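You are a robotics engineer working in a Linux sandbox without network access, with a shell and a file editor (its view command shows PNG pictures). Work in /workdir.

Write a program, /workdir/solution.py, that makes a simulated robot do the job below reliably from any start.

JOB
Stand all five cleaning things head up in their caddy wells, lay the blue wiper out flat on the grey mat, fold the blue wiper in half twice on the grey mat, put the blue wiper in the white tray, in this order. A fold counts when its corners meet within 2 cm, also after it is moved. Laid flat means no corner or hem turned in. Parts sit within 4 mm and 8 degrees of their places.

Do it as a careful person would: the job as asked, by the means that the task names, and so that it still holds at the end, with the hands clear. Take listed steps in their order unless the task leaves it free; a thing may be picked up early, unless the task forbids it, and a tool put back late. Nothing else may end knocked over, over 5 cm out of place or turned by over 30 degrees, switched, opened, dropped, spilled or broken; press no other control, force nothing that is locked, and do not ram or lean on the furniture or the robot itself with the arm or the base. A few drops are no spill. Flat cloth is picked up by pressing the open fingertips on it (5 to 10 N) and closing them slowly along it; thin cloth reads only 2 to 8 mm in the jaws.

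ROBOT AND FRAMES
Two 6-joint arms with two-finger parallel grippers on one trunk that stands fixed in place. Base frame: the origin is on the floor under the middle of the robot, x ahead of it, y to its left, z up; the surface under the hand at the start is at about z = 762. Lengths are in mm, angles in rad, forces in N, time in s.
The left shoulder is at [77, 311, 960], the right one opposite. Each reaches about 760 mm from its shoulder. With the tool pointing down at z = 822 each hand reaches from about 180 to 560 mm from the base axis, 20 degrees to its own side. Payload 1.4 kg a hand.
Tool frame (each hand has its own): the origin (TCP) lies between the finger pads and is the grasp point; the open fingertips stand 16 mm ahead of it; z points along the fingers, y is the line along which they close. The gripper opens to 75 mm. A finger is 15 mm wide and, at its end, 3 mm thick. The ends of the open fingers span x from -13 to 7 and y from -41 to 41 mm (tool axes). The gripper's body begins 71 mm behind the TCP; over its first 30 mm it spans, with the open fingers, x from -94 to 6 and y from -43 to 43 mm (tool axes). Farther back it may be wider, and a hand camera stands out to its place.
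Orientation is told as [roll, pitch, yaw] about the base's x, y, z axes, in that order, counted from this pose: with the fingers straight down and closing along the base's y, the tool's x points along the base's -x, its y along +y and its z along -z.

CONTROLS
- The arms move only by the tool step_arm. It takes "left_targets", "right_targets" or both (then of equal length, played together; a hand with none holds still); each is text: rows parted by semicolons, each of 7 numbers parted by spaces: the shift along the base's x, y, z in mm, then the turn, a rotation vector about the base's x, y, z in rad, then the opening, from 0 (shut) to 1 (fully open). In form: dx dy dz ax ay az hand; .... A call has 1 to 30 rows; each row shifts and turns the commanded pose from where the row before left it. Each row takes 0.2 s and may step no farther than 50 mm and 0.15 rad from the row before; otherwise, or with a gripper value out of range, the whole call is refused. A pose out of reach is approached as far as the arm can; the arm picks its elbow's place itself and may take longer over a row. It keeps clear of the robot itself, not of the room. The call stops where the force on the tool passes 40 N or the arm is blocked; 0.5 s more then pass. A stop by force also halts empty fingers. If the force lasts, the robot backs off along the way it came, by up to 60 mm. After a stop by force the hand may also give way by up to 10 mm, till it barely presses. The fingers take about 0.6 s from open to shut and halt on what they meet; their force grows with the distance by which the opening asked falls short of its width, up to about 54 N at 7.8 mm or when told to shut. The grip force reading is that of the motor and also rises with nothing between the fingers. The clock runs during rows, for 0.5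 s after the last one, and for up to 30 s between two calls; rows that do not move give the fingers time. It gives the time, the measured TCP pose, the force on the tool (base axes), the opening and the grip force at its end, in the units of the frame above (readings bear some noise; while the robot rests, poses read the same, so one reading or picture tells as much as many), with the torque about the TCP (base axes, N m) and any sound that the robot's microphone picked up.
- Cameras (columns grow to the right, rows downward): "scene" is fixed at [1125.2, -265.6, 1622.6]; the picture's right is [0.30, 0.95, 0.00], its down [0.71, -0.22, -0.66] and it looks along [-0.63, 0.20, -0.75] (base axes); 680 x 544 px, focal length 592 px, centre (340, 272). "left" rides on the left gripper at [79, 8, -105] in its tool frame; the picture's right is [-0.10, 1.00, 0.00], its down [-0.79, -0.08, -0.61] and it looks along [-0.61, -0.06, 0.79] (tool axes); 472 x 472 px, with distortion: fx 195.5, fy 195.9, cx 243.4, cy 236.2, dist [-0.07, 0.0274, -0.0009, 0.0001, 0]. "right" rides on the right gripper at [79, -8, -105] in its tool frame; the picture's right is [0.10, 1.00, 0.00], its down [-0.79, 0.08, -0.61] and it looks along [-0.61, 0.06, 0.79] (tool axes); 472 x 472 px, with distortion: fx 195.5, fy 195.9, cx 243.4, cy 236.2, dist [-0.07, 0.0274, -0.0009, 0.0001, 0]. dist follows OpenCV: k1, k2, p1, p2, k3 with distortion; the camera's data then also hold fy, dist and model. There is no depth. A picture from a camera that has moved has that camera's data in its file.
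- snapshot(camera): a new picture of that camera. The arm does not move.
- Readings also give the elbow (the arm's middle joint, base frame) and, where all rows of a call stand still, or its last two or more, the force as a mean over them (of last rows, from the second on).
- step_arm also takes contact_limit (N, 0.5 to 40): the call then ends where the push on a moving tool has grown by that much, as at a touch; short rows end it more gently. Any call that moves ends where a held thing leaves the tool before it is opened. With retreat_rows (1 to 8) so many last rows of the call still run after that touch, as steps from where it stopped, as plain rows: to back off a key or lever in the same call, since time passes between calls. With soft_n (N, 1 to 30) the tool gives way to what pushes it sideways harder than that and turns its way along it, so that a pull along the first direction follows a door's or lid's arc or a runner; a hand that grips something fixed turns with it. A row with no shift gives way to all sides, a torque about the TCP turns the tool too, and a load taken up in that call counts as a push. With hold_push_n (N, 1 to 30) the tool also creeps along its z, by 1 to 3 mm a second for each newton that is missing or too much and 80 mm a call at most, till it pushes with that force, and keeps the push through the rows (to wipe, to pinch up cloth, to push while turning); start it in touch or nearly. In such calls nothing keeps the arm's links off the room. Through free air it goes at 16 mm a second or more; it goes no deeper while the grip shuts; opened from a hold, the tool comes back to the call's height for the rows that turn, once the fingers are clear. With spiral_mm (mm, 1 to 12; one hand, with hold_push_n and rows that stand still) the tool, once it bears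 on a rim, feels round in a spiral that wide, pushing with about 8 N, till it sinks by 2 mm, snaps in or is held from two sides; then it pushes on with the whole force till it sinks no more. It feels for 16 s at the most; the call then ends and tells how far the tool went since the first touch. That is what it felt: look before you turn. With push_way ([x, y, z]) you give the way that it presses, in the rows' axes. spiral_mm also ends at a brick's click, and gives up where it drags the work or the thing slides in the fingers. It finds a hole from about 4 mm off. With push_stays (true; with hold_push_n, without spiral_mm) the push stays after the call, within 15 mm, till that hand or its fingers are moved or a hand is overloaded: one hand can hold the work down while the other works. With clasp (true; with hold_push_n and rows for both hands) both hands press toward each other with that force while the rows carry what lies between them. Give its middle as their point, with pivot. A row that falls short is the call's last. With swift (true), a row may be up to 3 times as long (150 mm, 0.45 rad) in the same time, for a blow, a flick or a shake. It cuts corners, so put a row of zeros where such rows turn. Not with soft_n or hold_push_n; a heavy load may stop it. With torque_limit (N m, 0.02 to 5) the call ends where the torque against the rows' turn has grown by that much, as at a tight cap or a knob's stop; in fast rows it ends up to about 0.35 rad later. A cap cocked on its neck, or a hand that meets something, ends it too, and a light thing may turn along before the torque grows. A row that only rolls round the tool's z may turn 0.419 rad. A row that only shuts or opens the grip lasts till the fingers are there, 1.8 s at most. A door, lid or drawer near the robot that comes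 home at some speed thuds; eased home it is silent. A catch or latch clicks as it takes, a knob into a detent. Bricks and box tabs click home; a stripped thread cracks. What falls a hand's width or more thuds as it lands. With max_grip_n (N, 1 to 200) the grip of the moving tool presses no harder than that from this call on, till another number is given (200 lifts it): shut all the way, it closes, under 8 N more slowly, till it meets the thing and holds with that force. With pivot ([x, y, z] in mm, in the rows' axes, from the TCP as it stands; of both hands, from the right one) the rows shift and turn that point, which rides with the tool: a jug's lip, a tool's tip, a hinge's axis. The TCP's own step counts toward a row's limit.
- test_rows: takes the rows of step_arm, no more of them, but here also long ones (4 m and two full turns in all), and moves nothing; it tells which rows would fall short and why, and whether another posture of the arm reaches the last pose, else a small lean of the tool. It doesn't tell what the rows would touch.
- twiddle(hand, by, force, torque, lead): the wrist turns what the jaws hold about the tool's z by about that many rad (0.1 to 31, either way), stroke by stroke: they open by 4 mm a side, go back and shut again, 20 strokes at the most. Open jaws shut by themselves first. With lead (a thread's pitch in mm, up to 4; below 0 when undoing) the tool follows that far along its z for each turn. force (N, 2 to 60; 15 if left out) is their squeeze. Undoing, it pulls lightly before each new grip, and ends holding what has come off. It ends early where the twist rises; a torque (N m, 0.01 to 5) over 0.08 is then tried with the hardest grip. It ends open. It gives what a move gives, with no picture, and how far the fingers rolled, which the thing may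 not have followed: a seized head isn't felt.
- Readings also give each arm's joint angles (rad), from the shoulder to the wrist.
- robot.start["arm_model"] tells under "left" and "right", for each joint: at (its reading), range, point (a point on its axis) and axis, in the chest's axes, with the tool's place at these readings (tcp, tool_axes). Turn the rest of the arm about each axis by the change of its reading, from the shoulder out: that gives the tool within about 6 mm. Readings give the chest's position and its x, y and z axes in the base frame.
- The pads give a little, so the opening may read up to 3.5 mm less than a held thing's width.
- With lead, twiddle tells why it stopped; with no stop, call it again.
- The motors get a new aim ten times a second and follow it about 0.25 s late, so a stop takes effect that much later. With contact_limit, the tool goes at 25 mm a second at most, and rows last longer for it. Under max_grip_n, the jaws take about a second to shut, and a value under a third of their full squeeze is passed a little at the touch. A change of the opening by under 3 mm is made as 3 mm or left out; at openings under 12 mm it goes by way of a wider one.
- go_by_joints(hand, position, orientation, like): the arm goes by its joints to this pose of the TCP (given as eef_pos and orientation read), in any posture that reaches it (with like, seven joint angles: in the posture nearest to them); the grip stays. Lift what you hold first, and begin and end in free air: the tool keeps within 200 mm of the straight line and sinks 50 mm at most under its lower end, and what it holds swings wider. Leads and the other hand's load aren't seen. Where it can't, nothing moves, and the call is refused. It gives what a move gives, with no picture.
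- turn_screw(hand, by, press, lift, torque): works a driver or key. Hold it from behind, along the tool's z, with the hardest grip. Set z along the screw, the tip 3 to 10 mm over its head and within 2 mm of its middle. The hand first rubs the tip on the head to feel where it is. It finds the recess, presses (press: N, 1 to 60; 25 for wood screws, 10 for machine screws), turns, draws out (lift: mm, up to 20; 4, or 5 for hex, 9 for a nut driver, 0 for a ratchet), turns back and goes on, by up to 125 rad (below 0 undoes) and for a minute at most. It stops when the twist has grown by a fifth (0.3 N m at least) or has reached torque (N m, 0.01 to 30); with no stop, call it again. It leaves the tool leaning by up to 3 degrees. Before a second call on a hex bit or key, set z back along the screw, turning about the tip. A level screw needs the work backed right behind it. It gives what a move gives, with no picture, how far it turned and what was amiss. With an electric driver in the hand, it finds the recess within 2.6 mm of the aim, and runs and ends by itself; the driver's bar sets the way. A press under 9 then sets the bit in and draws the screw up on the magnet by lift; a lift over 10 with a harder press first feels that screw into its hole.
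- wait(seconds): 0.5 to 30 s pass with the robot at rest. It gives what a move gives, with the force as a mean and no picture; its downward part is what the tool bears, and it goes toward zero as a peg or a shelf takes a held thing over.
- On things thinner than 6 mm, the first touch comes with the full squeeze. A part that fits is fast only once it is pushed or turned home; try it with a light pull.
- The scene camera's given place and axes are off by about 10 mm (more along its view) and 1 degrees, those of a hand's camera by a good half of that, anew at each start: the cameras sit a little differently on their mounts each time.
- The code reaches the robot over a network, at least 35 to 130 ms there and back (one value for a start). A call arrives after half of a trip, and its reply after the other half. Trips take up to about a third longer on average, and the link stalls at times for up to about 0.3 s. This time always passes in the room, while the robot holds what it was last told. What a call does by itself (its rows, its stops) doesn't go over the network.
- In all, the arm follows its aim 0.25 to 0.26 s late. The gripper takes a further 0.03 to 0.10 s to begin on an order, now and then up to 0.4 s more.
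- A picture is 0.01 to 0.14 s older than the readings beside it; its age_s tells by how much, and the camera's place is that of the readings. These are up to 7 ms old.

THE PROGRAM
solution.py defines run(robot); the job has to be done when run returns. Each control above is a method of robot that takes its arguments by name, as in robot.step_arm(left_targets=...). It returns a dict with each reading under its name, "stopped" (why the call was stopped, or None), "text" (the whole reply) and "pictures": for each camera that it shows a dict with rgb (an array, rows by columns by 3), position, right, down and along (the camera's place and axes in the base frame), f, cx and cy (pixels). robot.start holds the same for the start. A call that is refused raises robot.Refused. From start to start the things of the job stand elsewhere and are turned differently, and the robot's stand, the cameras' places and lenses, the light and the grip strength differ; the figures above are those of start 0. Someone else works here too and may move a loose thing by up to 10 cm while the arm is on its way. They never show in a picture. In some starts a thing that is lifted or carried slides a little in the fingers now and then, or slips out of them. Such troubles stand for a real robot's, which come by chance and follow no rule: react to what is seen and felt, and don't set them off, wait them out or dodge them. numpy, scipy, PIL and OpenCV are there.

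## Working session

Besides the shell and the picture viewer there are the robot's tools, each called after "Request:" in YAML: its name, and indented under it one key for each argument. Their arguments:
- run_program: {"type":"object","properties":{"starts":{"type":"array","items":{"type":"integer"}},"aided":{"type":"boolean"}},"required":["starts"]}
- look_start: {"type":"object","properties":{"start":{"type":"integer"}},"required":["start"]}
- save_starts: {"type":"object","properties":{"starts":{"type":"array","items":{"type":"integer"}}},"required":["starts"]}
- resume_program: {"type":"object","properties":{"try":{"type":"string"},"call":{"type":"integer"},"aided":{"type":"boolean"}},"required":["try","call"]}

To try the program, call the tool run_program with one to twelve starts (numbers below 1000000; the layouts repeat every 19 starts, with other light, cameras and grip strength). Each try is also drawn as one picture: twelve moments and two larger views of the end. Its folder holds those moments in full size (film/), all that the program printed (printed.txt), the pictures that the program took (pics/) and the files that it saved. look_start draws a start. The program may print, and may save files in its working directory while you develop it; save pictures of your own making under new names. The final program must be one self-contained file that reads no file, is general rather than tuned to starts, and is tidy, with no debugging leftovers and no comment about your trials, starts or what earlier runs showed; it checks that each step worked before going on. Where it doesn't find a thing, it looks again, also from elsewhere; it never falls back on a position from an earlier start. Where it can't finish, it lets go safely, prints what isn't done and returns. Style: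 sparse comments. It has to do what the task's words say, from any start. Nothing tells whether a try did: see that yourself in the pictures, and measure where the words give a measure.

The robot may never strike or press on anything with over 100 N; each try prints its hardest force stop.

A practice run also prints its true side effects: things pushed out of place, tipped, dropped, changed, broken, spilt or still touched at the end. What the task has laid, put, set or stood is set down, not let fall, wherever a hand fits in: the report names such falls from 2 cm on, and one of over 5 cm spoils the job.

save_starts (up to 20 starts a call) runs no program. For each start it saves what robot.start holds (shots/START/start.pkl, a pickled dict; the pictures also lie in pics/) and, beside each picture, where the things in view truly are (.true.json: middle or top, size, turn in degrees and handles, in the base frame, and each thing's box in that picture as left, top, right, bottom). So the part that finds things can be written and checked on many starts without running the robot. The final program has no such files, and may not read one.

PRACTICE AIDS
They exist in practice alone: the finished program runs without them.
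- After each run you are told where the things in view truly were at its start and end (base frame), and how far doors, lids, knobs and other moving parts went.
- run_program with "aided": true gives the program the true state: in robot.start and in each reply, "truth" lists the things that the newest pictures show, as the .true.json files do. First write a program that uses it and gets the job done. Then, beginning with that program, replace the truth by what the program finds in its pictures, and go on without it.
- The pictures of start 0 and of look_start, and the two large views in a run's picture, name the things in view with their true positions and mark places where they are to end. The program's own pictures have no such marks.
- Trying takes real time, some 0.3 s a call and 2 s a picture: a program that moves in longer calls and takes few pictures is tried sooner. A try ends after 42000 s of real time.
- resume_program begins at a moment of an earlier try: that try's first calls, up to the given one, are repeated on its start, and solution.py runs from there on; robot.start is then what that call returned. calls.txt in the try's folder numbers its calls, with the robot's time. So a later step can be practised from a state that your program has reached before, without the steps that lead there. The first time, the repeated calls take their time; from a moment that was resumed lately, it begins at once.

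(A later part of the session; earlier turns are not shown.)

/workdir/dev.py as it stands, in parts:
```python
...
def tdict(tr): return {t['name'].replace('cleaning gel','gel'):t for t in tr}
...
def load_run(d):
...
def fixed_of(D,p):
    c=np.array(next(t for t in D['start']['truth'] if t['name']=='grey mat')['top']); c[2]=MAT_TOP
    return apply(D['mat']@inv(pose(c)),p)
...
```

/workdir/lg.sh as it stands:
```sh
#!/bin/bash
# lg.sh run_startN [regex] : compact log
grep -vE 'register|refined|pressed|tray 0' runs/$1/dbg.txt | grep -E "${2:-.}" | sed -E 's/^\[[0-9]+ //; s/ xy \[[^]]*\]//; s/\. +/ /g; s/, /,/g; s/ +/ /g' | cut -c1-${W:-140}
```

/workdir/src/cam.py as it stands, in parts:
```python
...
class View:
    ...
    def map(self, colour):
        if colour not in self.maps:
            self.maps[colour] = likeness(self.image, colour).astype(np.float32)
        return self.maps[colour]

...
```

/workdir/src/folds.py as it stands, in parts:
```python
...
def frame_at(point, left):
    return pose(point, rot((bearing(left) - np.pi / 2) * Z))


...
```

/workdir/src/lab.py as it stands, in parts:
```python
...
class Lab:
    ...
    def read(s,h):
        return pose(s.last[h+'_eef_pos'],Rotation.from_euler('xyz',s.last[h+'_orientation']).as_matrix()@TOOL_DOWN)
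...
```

View /workdir/v/a.png

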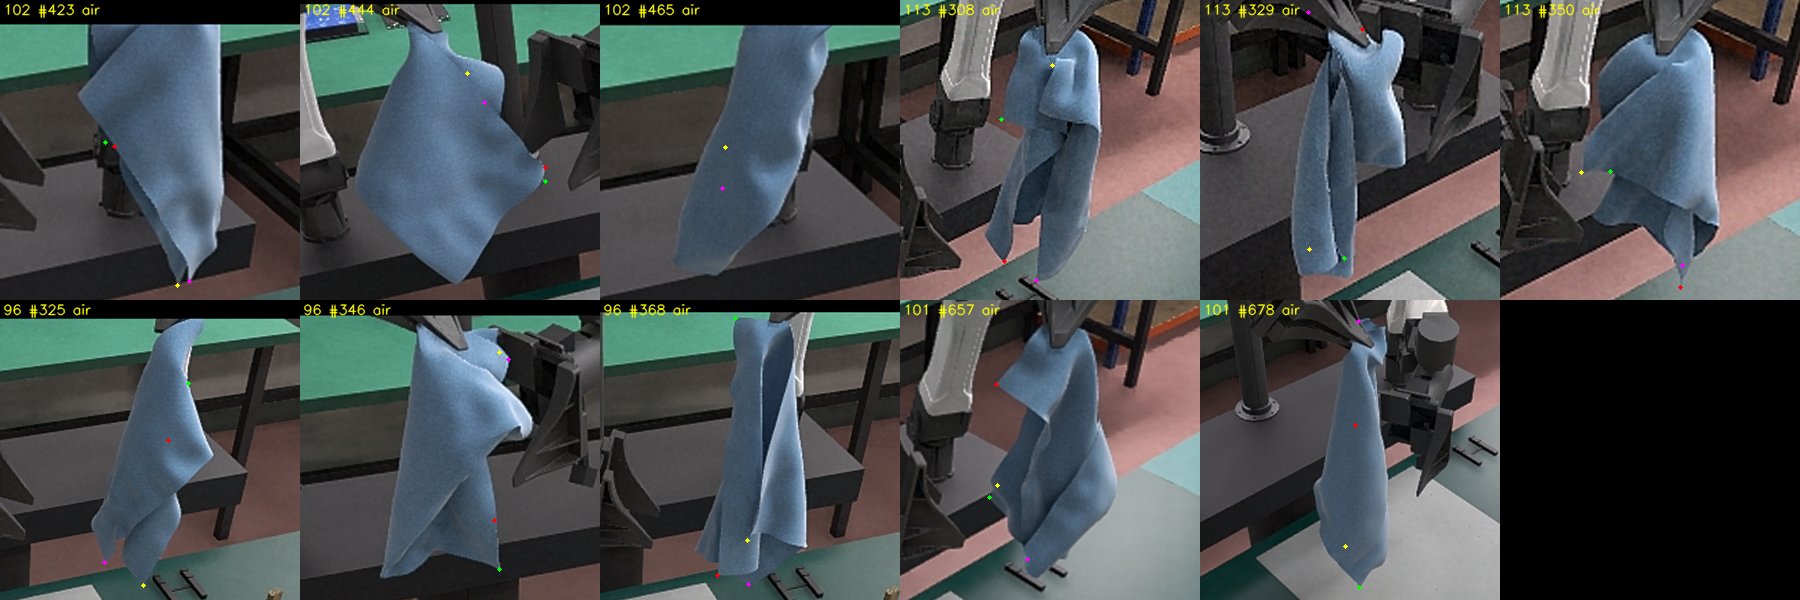

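```bash
cd /workdir && cat > t_7.py <<'EOF'
# estimates of the strip's far-right corner and trailing frame vs truth
exec(open('dev.py').read())
A=[]
for d in sorted(sum([glob.glob('runs/%s_*'%r) for r in sys.argv[1:]],[])):
    D=load_run(d); L=D['log']; own=lambda e:(lambda t: t and fixed_of(D,np.array(t['own_corners'])))(tdict(e['truth'] or []).get('blue wiper'))
    for i,e in enumerate(L):
        if 'ends' in e:
            c=own(e); o=np.argsort(c[:,1]); T,B=o[:2],o[2:]; R=frame_at(Z,c[B].mean(0)-c[T].mean(0))[:3,:3]
            h=own(next(x for x in L[i::-1] if x['tag']=='half')); t=next((x for x in L[i:i+6] if 'frame' in x),None); s=next(x for x in L[i:] if x['tag']=='shut')
            if not t: continue
            row=[((c-h)[T].mean(0)@R)[:2],((own(s)-c)[T].mean(0)@R)[:2]]+[((p-c[T].mean(0))@R)[:2] for p in e['ends']]+[((t['frame'][:3,3]-own(t)[B].mean(0))@R)[:2]]; A.append(row)
            print('%3s'%d[14:],e['n'],e['cam'][0],*[n+'(%3.0f,%3.0f)'%tuple(v) for n,v in zip(('mv','shut','scene','quad','corner','trail'),row)],'z',c[T,2].max().round()-762)
print(np.mean(A,0).round(1).tolist(),np.std(A,0).round(1).tolist())
EOF
python3 t_7.py 121; grep -E '^#(689|690|823|824) ' runs/121_start110/trace.txt | cut -c1-170; grep -E '^#68[0-2] ' runs/121_start105/trace.txt | cut -c1-200; W=150 ./lg.sh 121_start107 '#2(5[3-9]|6[0-5])\]' | cut -c1-120;  W=420 python3 cv.py 6 300 121_99:445-480/half,end,shut,drawn,arc,packet 121_96:617-650/end,drawn,arc,packet 121_111:352-386/survey,lifted,hang,down,half
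```

```text
101 357 l mv( -0,  0) shut( -0, -0) scene(  8, -8) quad( 10, -7) corner(  8, -8) trail( -1,  3) z 3.0
101 542 l mv(  0,  0) shut( -7,  1) scene(  2, -2) quad(  4,  0) corner(  1, -2) trail( -1,  5) z 6.0
101 785 l mv(  0,  0) shut( -6,  2) scene(  2, -4) quad(  5, -3) corner(  4, -2) trail( -3,  7) z 7.0
102 306 l mv( -0, -0) shut( -4,  1) scene(  3, -2) quad(  0, -2) corner(  2, -2) trail(  1,  5) z 4.0
102 705 l mv(  0,  0) shut( -2,  2) scene(  5, -3) quad(  6, -1) corner( -0, -2) trail(  1,  8) z 1.0
103 459 l mv(  2,  1) shut(  0,  1) scene( -1, -8) quad( -1, -8) corner( -1, -7) trail( -2,  0) z 11.0
103 632 l mv(  0,  0) shut(  1,  2) scene( -0, -8) quad( -3, -7) corner( -3, -7) trail( -1,  1) z 11.0
105 349 l mv(  4,  2) shut( -4, -2) scene( -4, -4) quad( -3, -3) corner(  1, -2) trail( -1,  5) z 4.0
105 517 l mv(  2,  1) shut( -1, -1) scene( -1, -5) quad(  1, -4) corner( -4, -3) trail( -1,  2) z 2.0
105 802 l mv(  0,  0) shut( -2, -0) scene(  1, -4) quad( -2, -4) corner( -4, -2) trail(  0,  2) z 2.0
107 459 l mv(  2,  1) shut( -2, -1) scene(  4, -1) quad(  5, -1) corner( -4, -0) trail( -0,  5) z 3.0
107 623 l mv(  1,  1) shut( -3, -1) scene(  2, -3) quad(  3, -2) corner( -1, -1) trail(  1,  3) z 5.0
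110 302 l mv(  0,  1) shut( -3,  0) scene(  4, -3) quad(  2, -3) corner(  2, -3) trail( -0,  4) z 2.0
110 482 l mv(  0,  0) shut( -3, -1) scene(  2, -4) quad(  1, -4) corner( -0, -3) trail( -0,  3) z 2.0
110 678 l mv( -0,  0) shut( -5, -2) scene(  5, -5) quad(  3, -2) corner( -1, -2) trail(  0,  4) z 1.0
110 812 l mv(  0,  0) shut( -4, -0) scene(  0, -2) quad(  1, -2) corner( -2, -3) trail(  0,  4) z 2.0
 96 629 l mv( -1,  0) shut( -6, -1) scene(  4, -3) quad(  3, -6) corner( -1,  7) trail(  2,  6) z 2.0
 96 806 l mv( -0,  2) shut( -2, -1) scene(  1, -0) quad(  4, -4) corner(  0, -7) trail(  3,  4) z 3.0
 97 309 l mv( -0,  1) shut( -4,  1) scene(  3, -3) quad(  3, -4) corner( -3, -3) trail(  1,  1) z 1.0
 97 515 l mv(  0,  0) shut( -3,  0) scene(  2, -2) quad(  1, -2) corner( -2, -1) trail(  0,  4) z 2.0
 97 717 l mv(  0,  1) shut( -4,  1) scene( -1, -4) quad(  0, -4) corner( -1, -4) trail( -0,  4) z 5.0
 99 460 l mv( 19, 19) shut( -3,-10) scene(-17,-21) quad(-11,-21) corner(-26,-20) trail( -1,  3) z 12.0
 99 605 l mv(  3,  3) shut(  1,  2) scene(  3, -2) quad( -0, -2) corner( -2, -2) trail(  0,  6) z 6.0
[[1.3, 1.5], [-2.8, -0.3], [1.3, -4.5], [1.3, -4.2], [-1.6, -3.3], [0.0, 3.9]] [[4.0, 3.9], [2.1, 2.4], [4.6, 4.1], [4.0, 4.1], [5.9, 4.6], [1.2, 1.8]]
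#689 1213.3 r n30 d [-5.5 93.3 24.9] lag [3.3 2.2 1.3] q [-0.25, 1.62, -3.32, 2.47, -0.58, -0.18] F [-2.3 -2.2 -0.4]  
#690 1218.2 r n21 d [-15.4 184.  -29.6] lag [1.6 4.  1.1] q [-0.33, 3.74, -7.82, 4.06, -1.57, -0.2] F [-3.5 -3.6  0.7]  
#823 1459.4 r n30 d [-5.7 90.9 24.2] lag [2.6 4.1 2.7] q [0.73, 0.67, -1.61, 0.64, 1.55, -0.1] F [-2.2 -3.2  0.2]  
#824 1464.2 r n21 d [-14.2 181.6 -29.8] lag [1.8 8.1 6.3] q [0.66, 4.1, -9.46, 4.7, 1.12, 0.14] F [-3.1 -4.9 -0.2]  
#681 1203.8 l n5 d [ 0.2  0.8 50.1] lag [-4.7  0.3  3.1] q [0.31, -2.22, 3.49, -1.72, -0.16, -0.21] F [ 0.1  0.  -1.4]  
#682 1205.3 l n4 d [ 55.9 -72.9  57.1] lag [  1.8 -10.1  13.1] q [0.37, -4.65, 6.73, -5.17, -0.39, 2.72] F [-0.2  0.4  0.2]  
#253] SURVEY open 0.27 area 0.35 misfit [154 32 13 50 38 18.] quad [226 140 241 161.] D [136 134 119 52 220 190.] z [-0 
#253] CHOICE drag [3] [9.]
#257] stopped None ["row 6 (row 6: the arm would meet the robot's body; short by 5.0 mm and 0.017 rad)"]
#258] stopped None ["row 1 (row 1: the arm would meet the robot's body; short by 22.0 mm and 0.07 rad)"]
#259] stopped None ["row 1 (row 1: the arm would meet the robot's body; short by 14.0 mm and 0.052 rad)"]
#260] stopped None ["row 1 (row 1: the arm would meet the robot's body; short by 14.0 mm and 0.052 rad)"]
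#263] lifted right GAP 2.0
```

View /workdir/v/a.png

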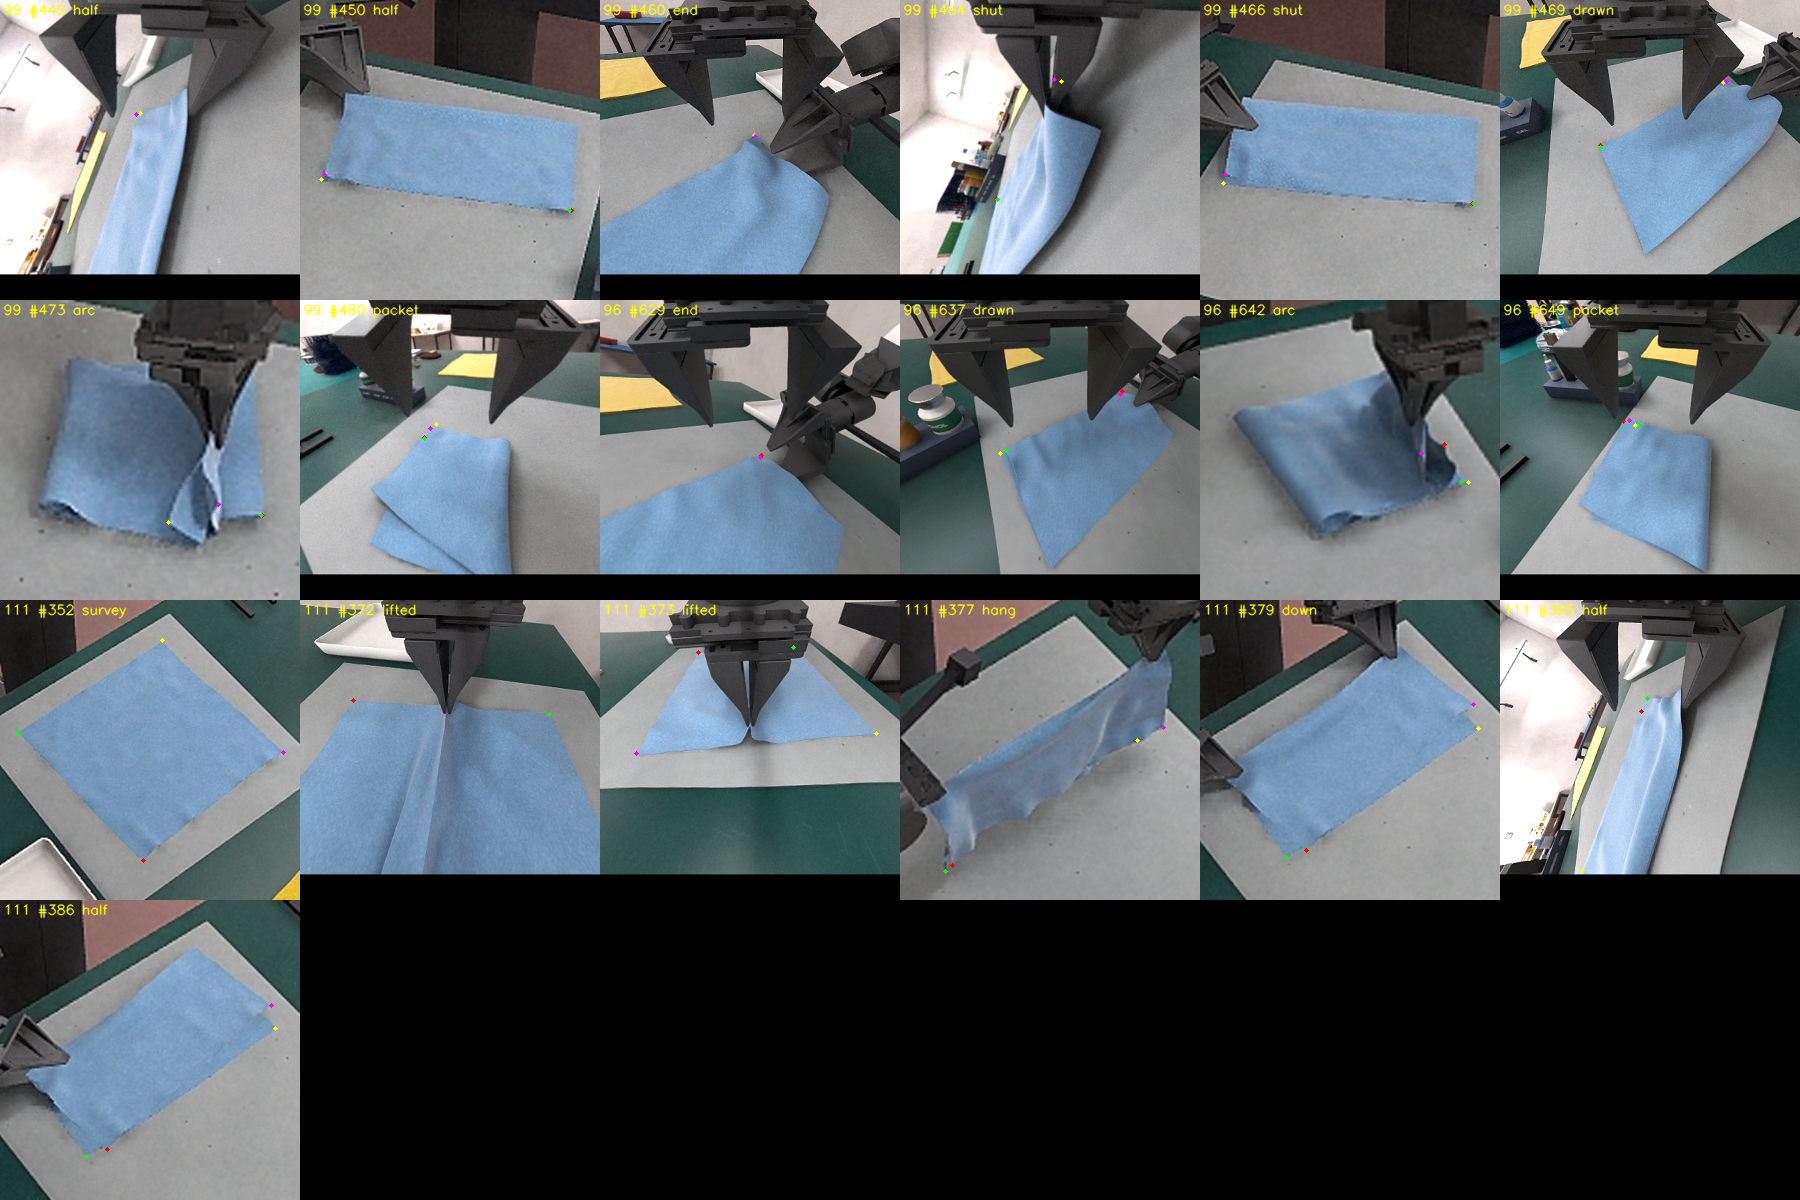

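```bash
cd /workdir; cat > t_8.py <<'EOF'
# packet verification data
import sys,re,glob
for d in sorted(sum([glob.glob('runs/%s_*'%r) for r in sys.argv[1:]],[])):
    out=''
    for l in open(d+'/dbg.txt'):
        l=re.sub(r'\. *',' ',l.strip()); l=re.sub(r' +',' ',l).replace(', ',',').replace('[ ','[').replace(' ]',']')
        if m:=re.search(r'#(\d+)\] NOTE trailing \[(\S+ \S+)',l): out+='\n%3s %s tr(%s)'%(d[14:],m[1],m[2])
        elif m:=re.search(r'PAIRS 2 \[(.*?)\]',l): out+=' | TRUE %d'%max(map(int,m[1].split()))
        elif (m:=re.search(r'NOTE misfit (.*\])',l)) and 'TRUE' in out[-9:]: out+=' '+m[1]
        elif m:=re.search(r'NOTE quad (.*)',l): out+=' '+m[1].replace('],[',' ')[1:-1]
    print(out,end='')
EOF
python3 t_8.py 120 121
```

```text
 84 470 tr(2 -0) | TRUE 11 4 3 [1 2 5 15] [-146,-139 3,-146 7,-2 -144,8] | TRUE 13 8 2 [6 1 6 9]
101 367 tr(1 -4) | TRUE 17 3 3 [3 1 5 4] [-148,-132 2,-137 0,8 -144,15] | TRUE 17 4 3 [4 9 4 3]
101 552 tr(3 -6) | TRUE 14 6 3 [4 2 1 5] [-148,-148 5,-148 -3,-1 -146,0] | TRUE 14 6 2 [1 7 3 3]
101 795 tr(3 -6) | TRUE 20 6 4 [5 1 2 7] [-147,-144 6,-141 -3,2 -146,7] | TRUE 18 2 4 [3 1 4 3]
102 316 tr(1 -4) | TRUE 7 6 2 [3 4 5 3] [-149,-147 2,-151 -6,-2 -147,-2] | TRUE 8 23 3 [2 6 2 4] | TRUE 8 21 3 [3 7 2 4]
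102 715 tr(2 -6) | TRUE 14 6 3 [3 2 3 11] [-148,-139 5,-144 -1,0 -147,10] | TRUE 10 5 2 [2 3 2 6]
103 469 tr(2 0) | TRUE 13 7 4 [3 0 3 7] [-148,-142 2,-141 2,-1 -146,4] | TRUE 12 7 3 [3 1 2 5]
103 642 tr(4 -1) | TRUE 12 4 2 [3 1 1 8] [-147,-143 2,-143 5,0 -147,4] | TRUE 12 6 3 [3 2 1 9]
105 358 tr(2 0) | TRUE 17 5 4 [3 2 1 5] [-150,-138 0,-142 0,-1 -144,7] | TRUE 13 7 6 [2 3 2 3]
105 526 tr(1 -1) | TRUE 13 8 4 [2 1 1 11] [-147,-143 1,-146 8,-5 -147,8] | TRUE 11 6 5 [3 2 4 6]
105 811 tr(0 -2) | TRUE 6 4 3 [2 1 4 6] [-148,-141 3,-142 -1,2 -147,6] | TRUE 12 10 4 [3 3 3 8]
107 469 tr(1 -1) | TRUE 14 5 4 [5 1 1 14] [-146,-138 6,-140 4,1 -148,7] | TRUE 12 8 2 [3 3 2 12]
107 633 tr(0 -0) | TRUE 14 5 4 [4 2 4 12] [-146,-138 6,-144 2,2 -146,7] | TRUE 11 7 2 [2 7 3 8]
110 312 tr(2 -4) | TRUE 13 5 4 [2 0 4 6] [-148,-135 -1,-139 -4,3 -145,12] | TRUE 6 4 3 [3 1 2 6]
110 492 tr(0 -2) | TRUE 12 7 4 [4 1 1 4] [-147,-139 6,-139 -3,3 -145,8] | TRUE 6 8 5 [4 2 1 5]
110 688 tr(1 -3)
110 822 tr(-0 -2)
 96 638 tr(-0 -3) | TRUE 32 9 4 [3 0 4 7] [-147,-133 1,-133 2,23 -146,20] | TRUE 23 22 6 [4 2 6 11] | TRUE 23 20 5 [4 4 8 12]
 96 815 tr(-1 -5) | TRUE 10 4 3 [3 1 5 3] [-150,-147 -4,-148 1,-5 -148,-3] | TRUE 10 37 6 [4 4 7 7] | TRUE 10 36 7 [4 4 7 7]
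 97 318 tr(1 -2) | TRUE 7 4 3 [5 1 1 6] [-147,-144 0,-144 0,-1 -147,3] | TRUE 7 4 2 [2 2 1 2]
 97 524 tr(1 -0) | TRUE 11 4 2 [5 1 1 4] [-148,-144 1,-147 -1,0 -145,4] | TRUE 7 4 1 [2 5 2 4]
 97 726 tr(1 2) | TRUE 12 6 4 [3 2 1 2] [-149,-144 3,-146 -3,0 -144,0] | TRUE 10 5 6 [2 3 3 3]
 99 470 tr(-1 -3) | TRUE 38 30 25 [1 1 9 33] [-138,-135 9,-141 25,3 -151,22]
 99 615 tr(-1 -5) | TRUE 12 4 2 [1 1 1 11] [-148,-141 3,-147 5,-1 -145,10] | TRUE 8 36 5 [4 6 3 12] | TRUE 8 35 5 [3 6 5 13]
```

```bash
cd /workdir && ls && cat m.sh && wc -l src/*.py && cat src/folds.py
```

```text
an1.py
an2.py
an3.py
an4.py
an5.py
an6.py
an7.py
an8.py
b.sh
build.py
cal.pkl
cams.py
close.pkl
corners.pkl
cv.py
dev.py
e1.py
ed.py
exp_a.py
exp_c.py
exp_d.py
exp_e.py
exp_h.py
exp_i.py
exp_j.py
exp_k.py
exp_lib.py
exp_m.py
exp_p.py
exp_r.py
exp_s.py
exp_t.py
exp_u.py
exp_w.py
exp_x.py
exp_y.py
fake.py
k1.py
k2.py
k3.py
k4.py
k5.py
l.sh
lay_all.py
lg.sh
lg2.sh
lt.py
lv.sh
m.sh
mont.py
oc.py
old
ov.py
parts.txt
pics
pv.py
runs
sa.py
sc.py
sd.py
sf.py
sh.py
shots
show.py
sight.pkl
solution.py
sp.py
sp.sh
sq.py
src
st.py
start0
sv.py
sv2.py
sv3.py
t_1.py
t_2.py
t_3.py
t_4.py
t_5.py
t_6.py
t_7.py
t_8.py
t_b.py
t_c.py
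t_c2.py
t_d.py
t_e.py
t_f.py
t_h.py
t_k.py
t_l.py
t_m.py
t_p.py
t_q.py
t_r.py
t_s.py
t_u.py
tf.sh
tv.py
uv.py
v
v.py
#!/bin/bash
# m.sh [final | checkpoints...] builds the real program (dev build unless final)
python3 /workdir/build.py /workdir/src/main.py "$@"
   148 src/arm.py
   115 src/cam.py
   571 src/cloth.py
   106 src/debug.py
     6 src/exp_v.py
    17 src/exp_z.py
   114 src/find.py
   234 src/folds.py
    80 src/geom.py
    86 src/kin.py
    32 src/lab.py
    54 src/main.py
    38 src/models.py
   151 src/plan.py
   275 src/rig.py
   173 src/shape.py
    95 src/sheet.py
    54 src/space.py
   309 src/stow.py
  2658 total
def blade(tip, course, pitch, gap=0.0, flip=0.0):
    """The hand on its side, pointing along the course, with its lower fingertip at this point; then turned over about x."""
    T = at_tip(vec(*tip), rot(-flip * X) @ tool_pose((0, 0, 0), course - np.pi / 2, np.pi / 2 - pitch, course)[:3, :3])
    return shifted(T, gap / 2 * T[:3, 1])


def frame_at(point, left):
    return pose(point, rot((bearing(left) - np.pi / 2) * Z))


class Folder(Wiper):
    """Folds the blue wiper and puts it away."""

    COURSES = (1.15, 1.3, 1.45, 1.57)

    def __init__(self, rig):
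        super().__init__(rig)
        self.stage = 0

    @staticmethod
    def lying_down(tip):
        return [blade(tip + shift, *rest) for shift, *rest in ((8 * Z, 0.35, 0.6), (vec(4, 0, 6), 0.45, 0.55, 66))]

    @staticmethod
    def furrow(far_right, course):
        """The lower finger's way along under the strip's right end."""
        spots = (((-130, 20, 4), 0.8, 0.52), ((-129, 18, 3), course, 0.44), ((-63, 18, 3), course, 0.44), ((-60, 25, 4), course, 0.44))
        return [far_right @ blade(*spot, 66) for spot in spots]

    def fold_once(self):
        """Lays the wiper down doubled, with the crease toward the robot; the right hand's lower finger stays under it."""
        rig, arm = self.rig, self.right
        corners = np.array([(x, y, 0) for x in (-15, 137) for y in (-155, 141)])
        places = itertools.product(self.COURSES[:3], (0.1, 0.2, 0), (20, 30, 10, 0, -15), (375, 350, 400))
        ends = ((course, pose((x, self.mat[1] + dy, MAT_TOP), rot(turn * Z))) for course, turn, dy, x in places)
        ends = [end for course, end in ends if self.on_mat(apply(end, corners), 10)
                and rig.allows({arm: end @ (self.lying_down(-133 * Y) + self.furrow(pose((140, -163, 0)), course))}, 4, gap=66)]
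        self.lift_ridge(0.507)
        self.lay_doubled(self.sideways, SIDE / 2 - 21, ends)
        frame = frame_at(vec(*tip_of(arm.aim)[:2], MAT_TOP), self.left.tip - arm.tip)
        self.slip_off(self.left)
        rig.park(self.left)
        shut, opened = frame @ self.lying_down(0 * Y)
        rig.move({arm: shut}, 10)
        rig.play({arm: between(shut, opened, 8)}, {arm: np.linspace(0, 66 / 75, 9)[1:]})
        STATE["tag"] = "half"; rig.look("right")  #DBG
        size, stray, blunt = self.glance(MAT_TOP + 2).misfit(SIDE, SIDE / 2)
        pairs(self, 1); log("NOTE misfit", round(size), round(stray), blunt.round(), self.on_mat(), (arm.tip - self.mat * Y).round(), round(bearing(frame[:3, 0]), 2))  #DBG
        if size > 25 or blunt[1:].max() > 18 or not self.on_mat():
            raise Trouble("the first fold came out askew")

    def slide(self, poses, lag=0 * Z):
        """Slides the lower finger over the mat."""
        arm = self.right
        self.holds[arm] = None
        if not self.rig.move({arm: [shifted(arm.pushing(T, -1.2 * Z), lag) for T in poses]}, 7):
            raise Trouble("the finger doesn't get under the blue wiper")
        STATE["tag"] = "under"; log("NOTE under", arm.tip - tip_of(poses[-1]), arm.force)  #DBG

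    def clamp(self, T):
        """Shuts the hand on what lies on its lower finger."""
        rig, arm = self.rig, self.right
        shut = shifted(T, 15 * Z - arm.opening * 75 / 2 * T[:3, 1])
        shut = at_tip(tip_of(shut), shut[:3, :3] @ rot(0.05 * X))
        rig.play({arm: between(arm.aim, shut, 7)}, {arm: np.linspace(arm.opening, 0, 8)[1:]})
        rig.grip({arm: 0.0})
        STATE["tag"] = "shut"; rig.look("right"); log("NOTE clamp", arm.gap)  #DBG
        self.check_holds()

    def pin(self, point):
        """Holds the wiper down with the left hand's shut fingers."""
        rig, arm = self.rig, self.left
        poses = self.choose({arm: Pinch(point, np.cross(Z, unit(level(point - arm.chain.base))), 0, 0.0, 3)})
        if poses:
            above, down, _ = poses[arm]
            rig.travel(arm, above, 0.0)
            lag = self.lower({arm: down})[arm]
            rig.move({arm: [shifted(down, lag), shifted(arm.pushing(down, -3 * Z), lag)]}, 8)
        log("NOTE pin", bool(poses), arm.tip - point, arm.force)  #DBG

    def plough(self):
        """Slides the lower finger from the crease to beyond the middle of the strip's right end, and clamps it there."""
        rig, arm = self.rig, self.right
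        _, far_right, far_left, _ = self.sheet.quad()
        frame = frame_at(far_right, far_left - far_right)
        course = max(self.COURSES, key=lambda course: min(5, rig.clearance({arm: self.furrow(frame, course)}, 66).min()))
        poses, end = self.furrow(frame, course), apply(frame, vec(-30, 50, 0))
        try:
            self.pin(apply(frame, vec(-70, 140, 3)))
            self.slide(poses)
            rig.look("right")  #DBG
        finally:
            rig.play(self.route({self.left: shifted(self.left.aim, 50 * Z)}, 12))
        STATE["tag"] = "end"  #DBG
        self.sheet.refine(self.close_view(self.left, end), end, 110)
        rig.park(self.left)
        corner = self.sheet.corner_near(far_right).point
        LOG[-1]["ends"] = (far_right, self.sheet.quad()[1], corner); log("NOTE end", np.hstack(self.sheet.misfit(SIDE, SIDE / 2)).round(), apply(inv(frame), corner))  #DBG
        self.clamp(poses[-1])
        return frame_at(corner, far_left - corner), course

    def trailing(self, left):
        """The frame of the two corners at the strip's trailing end, going by its crease."""
        sheet = self.glance(MAT_TOP + 2)
        sheet.blue[(sheet.GRID - self.right.tip) @ left < 100] = 0
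        sheet.trace()
        STATE["tag"] = "drawn"  #DBG
        sheet.refine(self.close_view(self.left, sheet.middle + 30 * left), sheet.middle + 30 * left, 160)
        self.rig.park(self.left)
        near_right, _, far_left, near_left = sheet.quad()
        frame = frame_at(near_left, near_left - near_right) @ pose(146 * X)
        pairs(self, "drawn"); LOG[-1]["frame"] = frame; log("NOTE trailing", apply(inv(frame), far_left).round(), sheet.misfit(SIDE, SIDE)[2].round())  #DBG
        if norm(far_left - frame[:3, 3]) > 14 or np.linalg.norm(sheet.ring - far_left, axis=1).min() > 16:
            raise Trouble("the first fold came out askew")
        return frame

    def fold_again(self):
        """Clamps the strip's right end, draws the strip within reach and turns the end over like a page."""
        rig, arm = self.rig, self.right
        frame, course = self.plough()
        x, depth, _ = apply(inv(frame), arm.tip) - 3 * X
        if x < -80:
            raise Trouble("the finger doesn't get under the blue wiper")
        turn = ((-252, 42, 0.6), (-219, 58, 1.2), (-174, 62, 1.55), (-124, 62, 1.55), (-66, 50, 1.3), (-3 - depth, 22, 1.1))
        arc = lambda frame: [frame @ blade((x, y, z), course, 0.47, 0, flip) for y, z, flip in turn]
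        back = next((back for back in range(0, 170, 10) if arm.reaches(arc(frame @ pose((SIDE - 40 - back) * Y))[-3:], 0).all()), 170)
        log("NOTE course", course, "back", back, "x", round(x), round(depth)); LOG[-1]["clamp"] = (x, depth)  #DBG
        if back:
            self.carry({arm: [frame @ blade((x, y, 36), course, 0.47) for y in (25, 30 - back)]}, 14)
        frame = self.trailing(frame[:3, 1])
        self.carry({arm: arc(frame)}, 15)
        rig.settle({arm: arc(frame)[-1]}, 2, 2)
        STATE["tag"] = "arc"; rig.look("scene"); log("NOTE arc", apply(inv(frame), arm.tip))  #DBG
        rig.play({arm: leaned(arm, between(arm.aim, shifted(arm.aim, 30 * frame[:3, 1] + 12 * Z), 5))}, {arm: np.linspace(0.15, 0.7, 5)})
        self.withdraw(arm)
        neat = self.folded()
        log("NOTE quad", apply(inv(frame), self.sheet.quad())[:, :2].round().astype(int).tolist())  #DBG
        if not (neat and self.on_mat()):
            raise Trouble("the second fold came out askew")

    def close_view(self, arm, point, distance=110):
        rig, way = self.rig, bearing(point - arm.chain.base)
        poses = (tool_pose(point, way / 2, lean, way) @ pose((-30, 0, -distance - more)) for more in (0, 50, 100) for lean in np.arange(0, 1.1, 0.05))
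        goal = next((T for T in poses if rig.allows({arm: [T]}, 15, gap=75)), None)
        if goal is None:
            return rig.look("scene")
        rig.travel(arm, goal, 1.0)
        rig.wait(0.5)
        return rig.learn(arm)

    def folded(self, z=MAT_TOP + 4):
        sheet = self.survey(z)
        STATE["tag"] = "packet"  #DBG
        sheet.refine(self.close_view(self.right, sheet.middle), sheet.middle, 150)
        size, stray, blunt = sheet.misfit(SIDE / 2, SIDE / 2)
        pairs(self, 2); log("NOTE misfit", round(size), round(stray), blunt.round(), self.on_mat())  #DBG
        STATE["tag"] = "stack"; self.close_view(self.right, 0.7 * sheet.quad()[2] + 0.3 * sheet.middle - 25 * X, 75)  #DBG
        return size < 21 and stray < 16 and blunt.max() < 18

    def scoop(self, wanted):
        """Clamps all four layers of the packet at its second crease, with the hand as near to this course as there is room."""
        rig, arm = self.rig, self.right
        near_right, far_right, far_left, near_left = self.sheet.quad()
        frame = frame_at((near_right + far_right) / 2, far_left + near_left - far_right - near_right)
        way = lambda course: [frame @ blade(((depth - 75) / np.tan(max(course, 1.15)), depth, 2), course, 0.39, 66) for depth in (-20, -10, 78)]
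        courses = sorted((0.85, 1.0, *self.COURSES), key=lambda course: abs(course - wanted))
        course = next((course for course in courses if rig.allows({arm: way(course)}, 3, gap=66)), None)
        if course is None:
            raise Trouble("there is no room to take the folded wiper")
        rig.travel(arm, shifted(way(course)[0], 50 * Z), 66 / 75)
        self.slide(way(course), self.lower({arm: way(course)[0]})[arm])
        rig.look("right")  #DBG
        self.clamp(way(course)[-1])
        return frame[:3, 1], course

    def put_away(self):
        """Trails the packet low, crease first, over the tray's rim and draws the finger out from under it."""
        rig, arm = self.rig, self.right
        rig.park()
        tray = locate_tray(rig)
        tray = pose(vec(*tray[:2, 3], TABLE + 4), rot(wrap(4 * bearing(tray[:3, 0])) / 4 * Z))
        held = lambda frame, spot, course, flip=0.5: frame @ blade(spot, course, 0, 0, flip)
        # The hand turns the packet so that its open edges trail, as far as the wrist allows.
        turned = lambda frame, spots, most: next((c for c in np.arange(most, 0.6, -0.05) if arm.reaches([held(frame, spot, c) for spot in spots]).all()), 0.6)
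        final = turned(tray, ((0, 185, 30), (0, -50, 30)), 1.25)
        left, course = self.scoop(final - 0.05)
        start, gate, final = vec(*arm.tip[:2], MAT_TOP), apply(tray, 185 * Y), min(final, course + 0.1)
        spots = [start + share * level(gate - start) + 35 * Z for share in (0.3, 0.65)]
        self.carry({arm: [held(frame_at(start, left), (0, -15, 35), course),
                          *(held(np.eye(4), spot, turned(np.eye(4), [spot], course + bearing(start - gate) - np.pi / 2)) for spot in spots),
                          held(tray, (0, 185, 40), final), held(tray, (0, 135, 42), final)]}, 16)
        STATE["tag"] = "gate"; rig.look("scene")  #DBG
        self.carry({arm: [held(tray, (0, 90, 42), final), held(tray, (0, 45, 38), final)]}, 16)
        ring = apply(inv(tray), self.glance(TABLE + 27).ring)
        tip = apply(inv(tray), arm.tip)
        x = np.clip(tip[0] - (ring[:, 0].min() + ring[:, 0].max()) / 2, -25, 25)
        y = np.clip(tip[1] - ring[:, 1].max() + 72, -62, 0)
        log("NOTE over rim", tip.round(), ring[:, :2].min(0), ring[:, :2].max(0), round(x), round(y), course, round(final, 2))  #DBG
        ways = ({arm: [held(tray, (x, y, 22), final, flip), held(tray, (x - 25, y - 55, 46), final, flip)]} for flip in (0.5, 0.65, 0.8, 0.95))
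        down, out = self.first_allowed(ways, margin=6)[arm]
        self.carry({arm: down}, 14)
        STATE["tag"] = "down"; rig.look("scene")  #DBG
        rig.play({arm: leaned(arm, between(down, out, 8))}, {arm: 0.35})
        self.withdraw(arm)
        neat, ring = self.folded(TABLE + 8), apply(inv(tray), self.sheet.ring)
        log("NOTE in tray", ring[:, :2].min(0), ring[:, :2].max(0))  #DBG
        if not neat or np.abs(ring[:, :2]).max() > 118:
            raise Trouble("the blue wiper doesn't lie folded in the tray")

    def finish(self):
        """Goes through the stages, and begins anew where the folds have come apart."""
        stages, setbacks, again = (self.spread, self.fold_once, self.fold_again, self.put_away), 0, False
        if self.stage == 2: self.glance(MAT_TOP + 2); self.holds[self.right] = None  #DBG
        elif self.stage == 3: self.folded()  #DBG
        elif self.stage: self.survey()  #DBG
        while self.stage < len(stages):
            checkpoint(self.rig, "stage%d" % self.stage, stage=self.stage, layered=self.layered)  #DBG
            try:
                stages[self.stage]()
                self.stage += 1
            except Trouble as trouble:  #DBG
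                log("TROUBLE SETBACK", trouble, why())  #DBG
                """  #DBG
            except Trouble:
                """  #DBG
                self.let_go()
                setbacks += 1
                if setbacks > 10 or not self.stage:
                    raise
                worth_a_look, again = self.stage == 3 and not again, False
                with suppress(Trouble):
                    again = worth_a_look and self.folded()
                if not again:
                    self.stage, self.layered, self.doubled = 0, self.stage > 1, self.stage == 1
```

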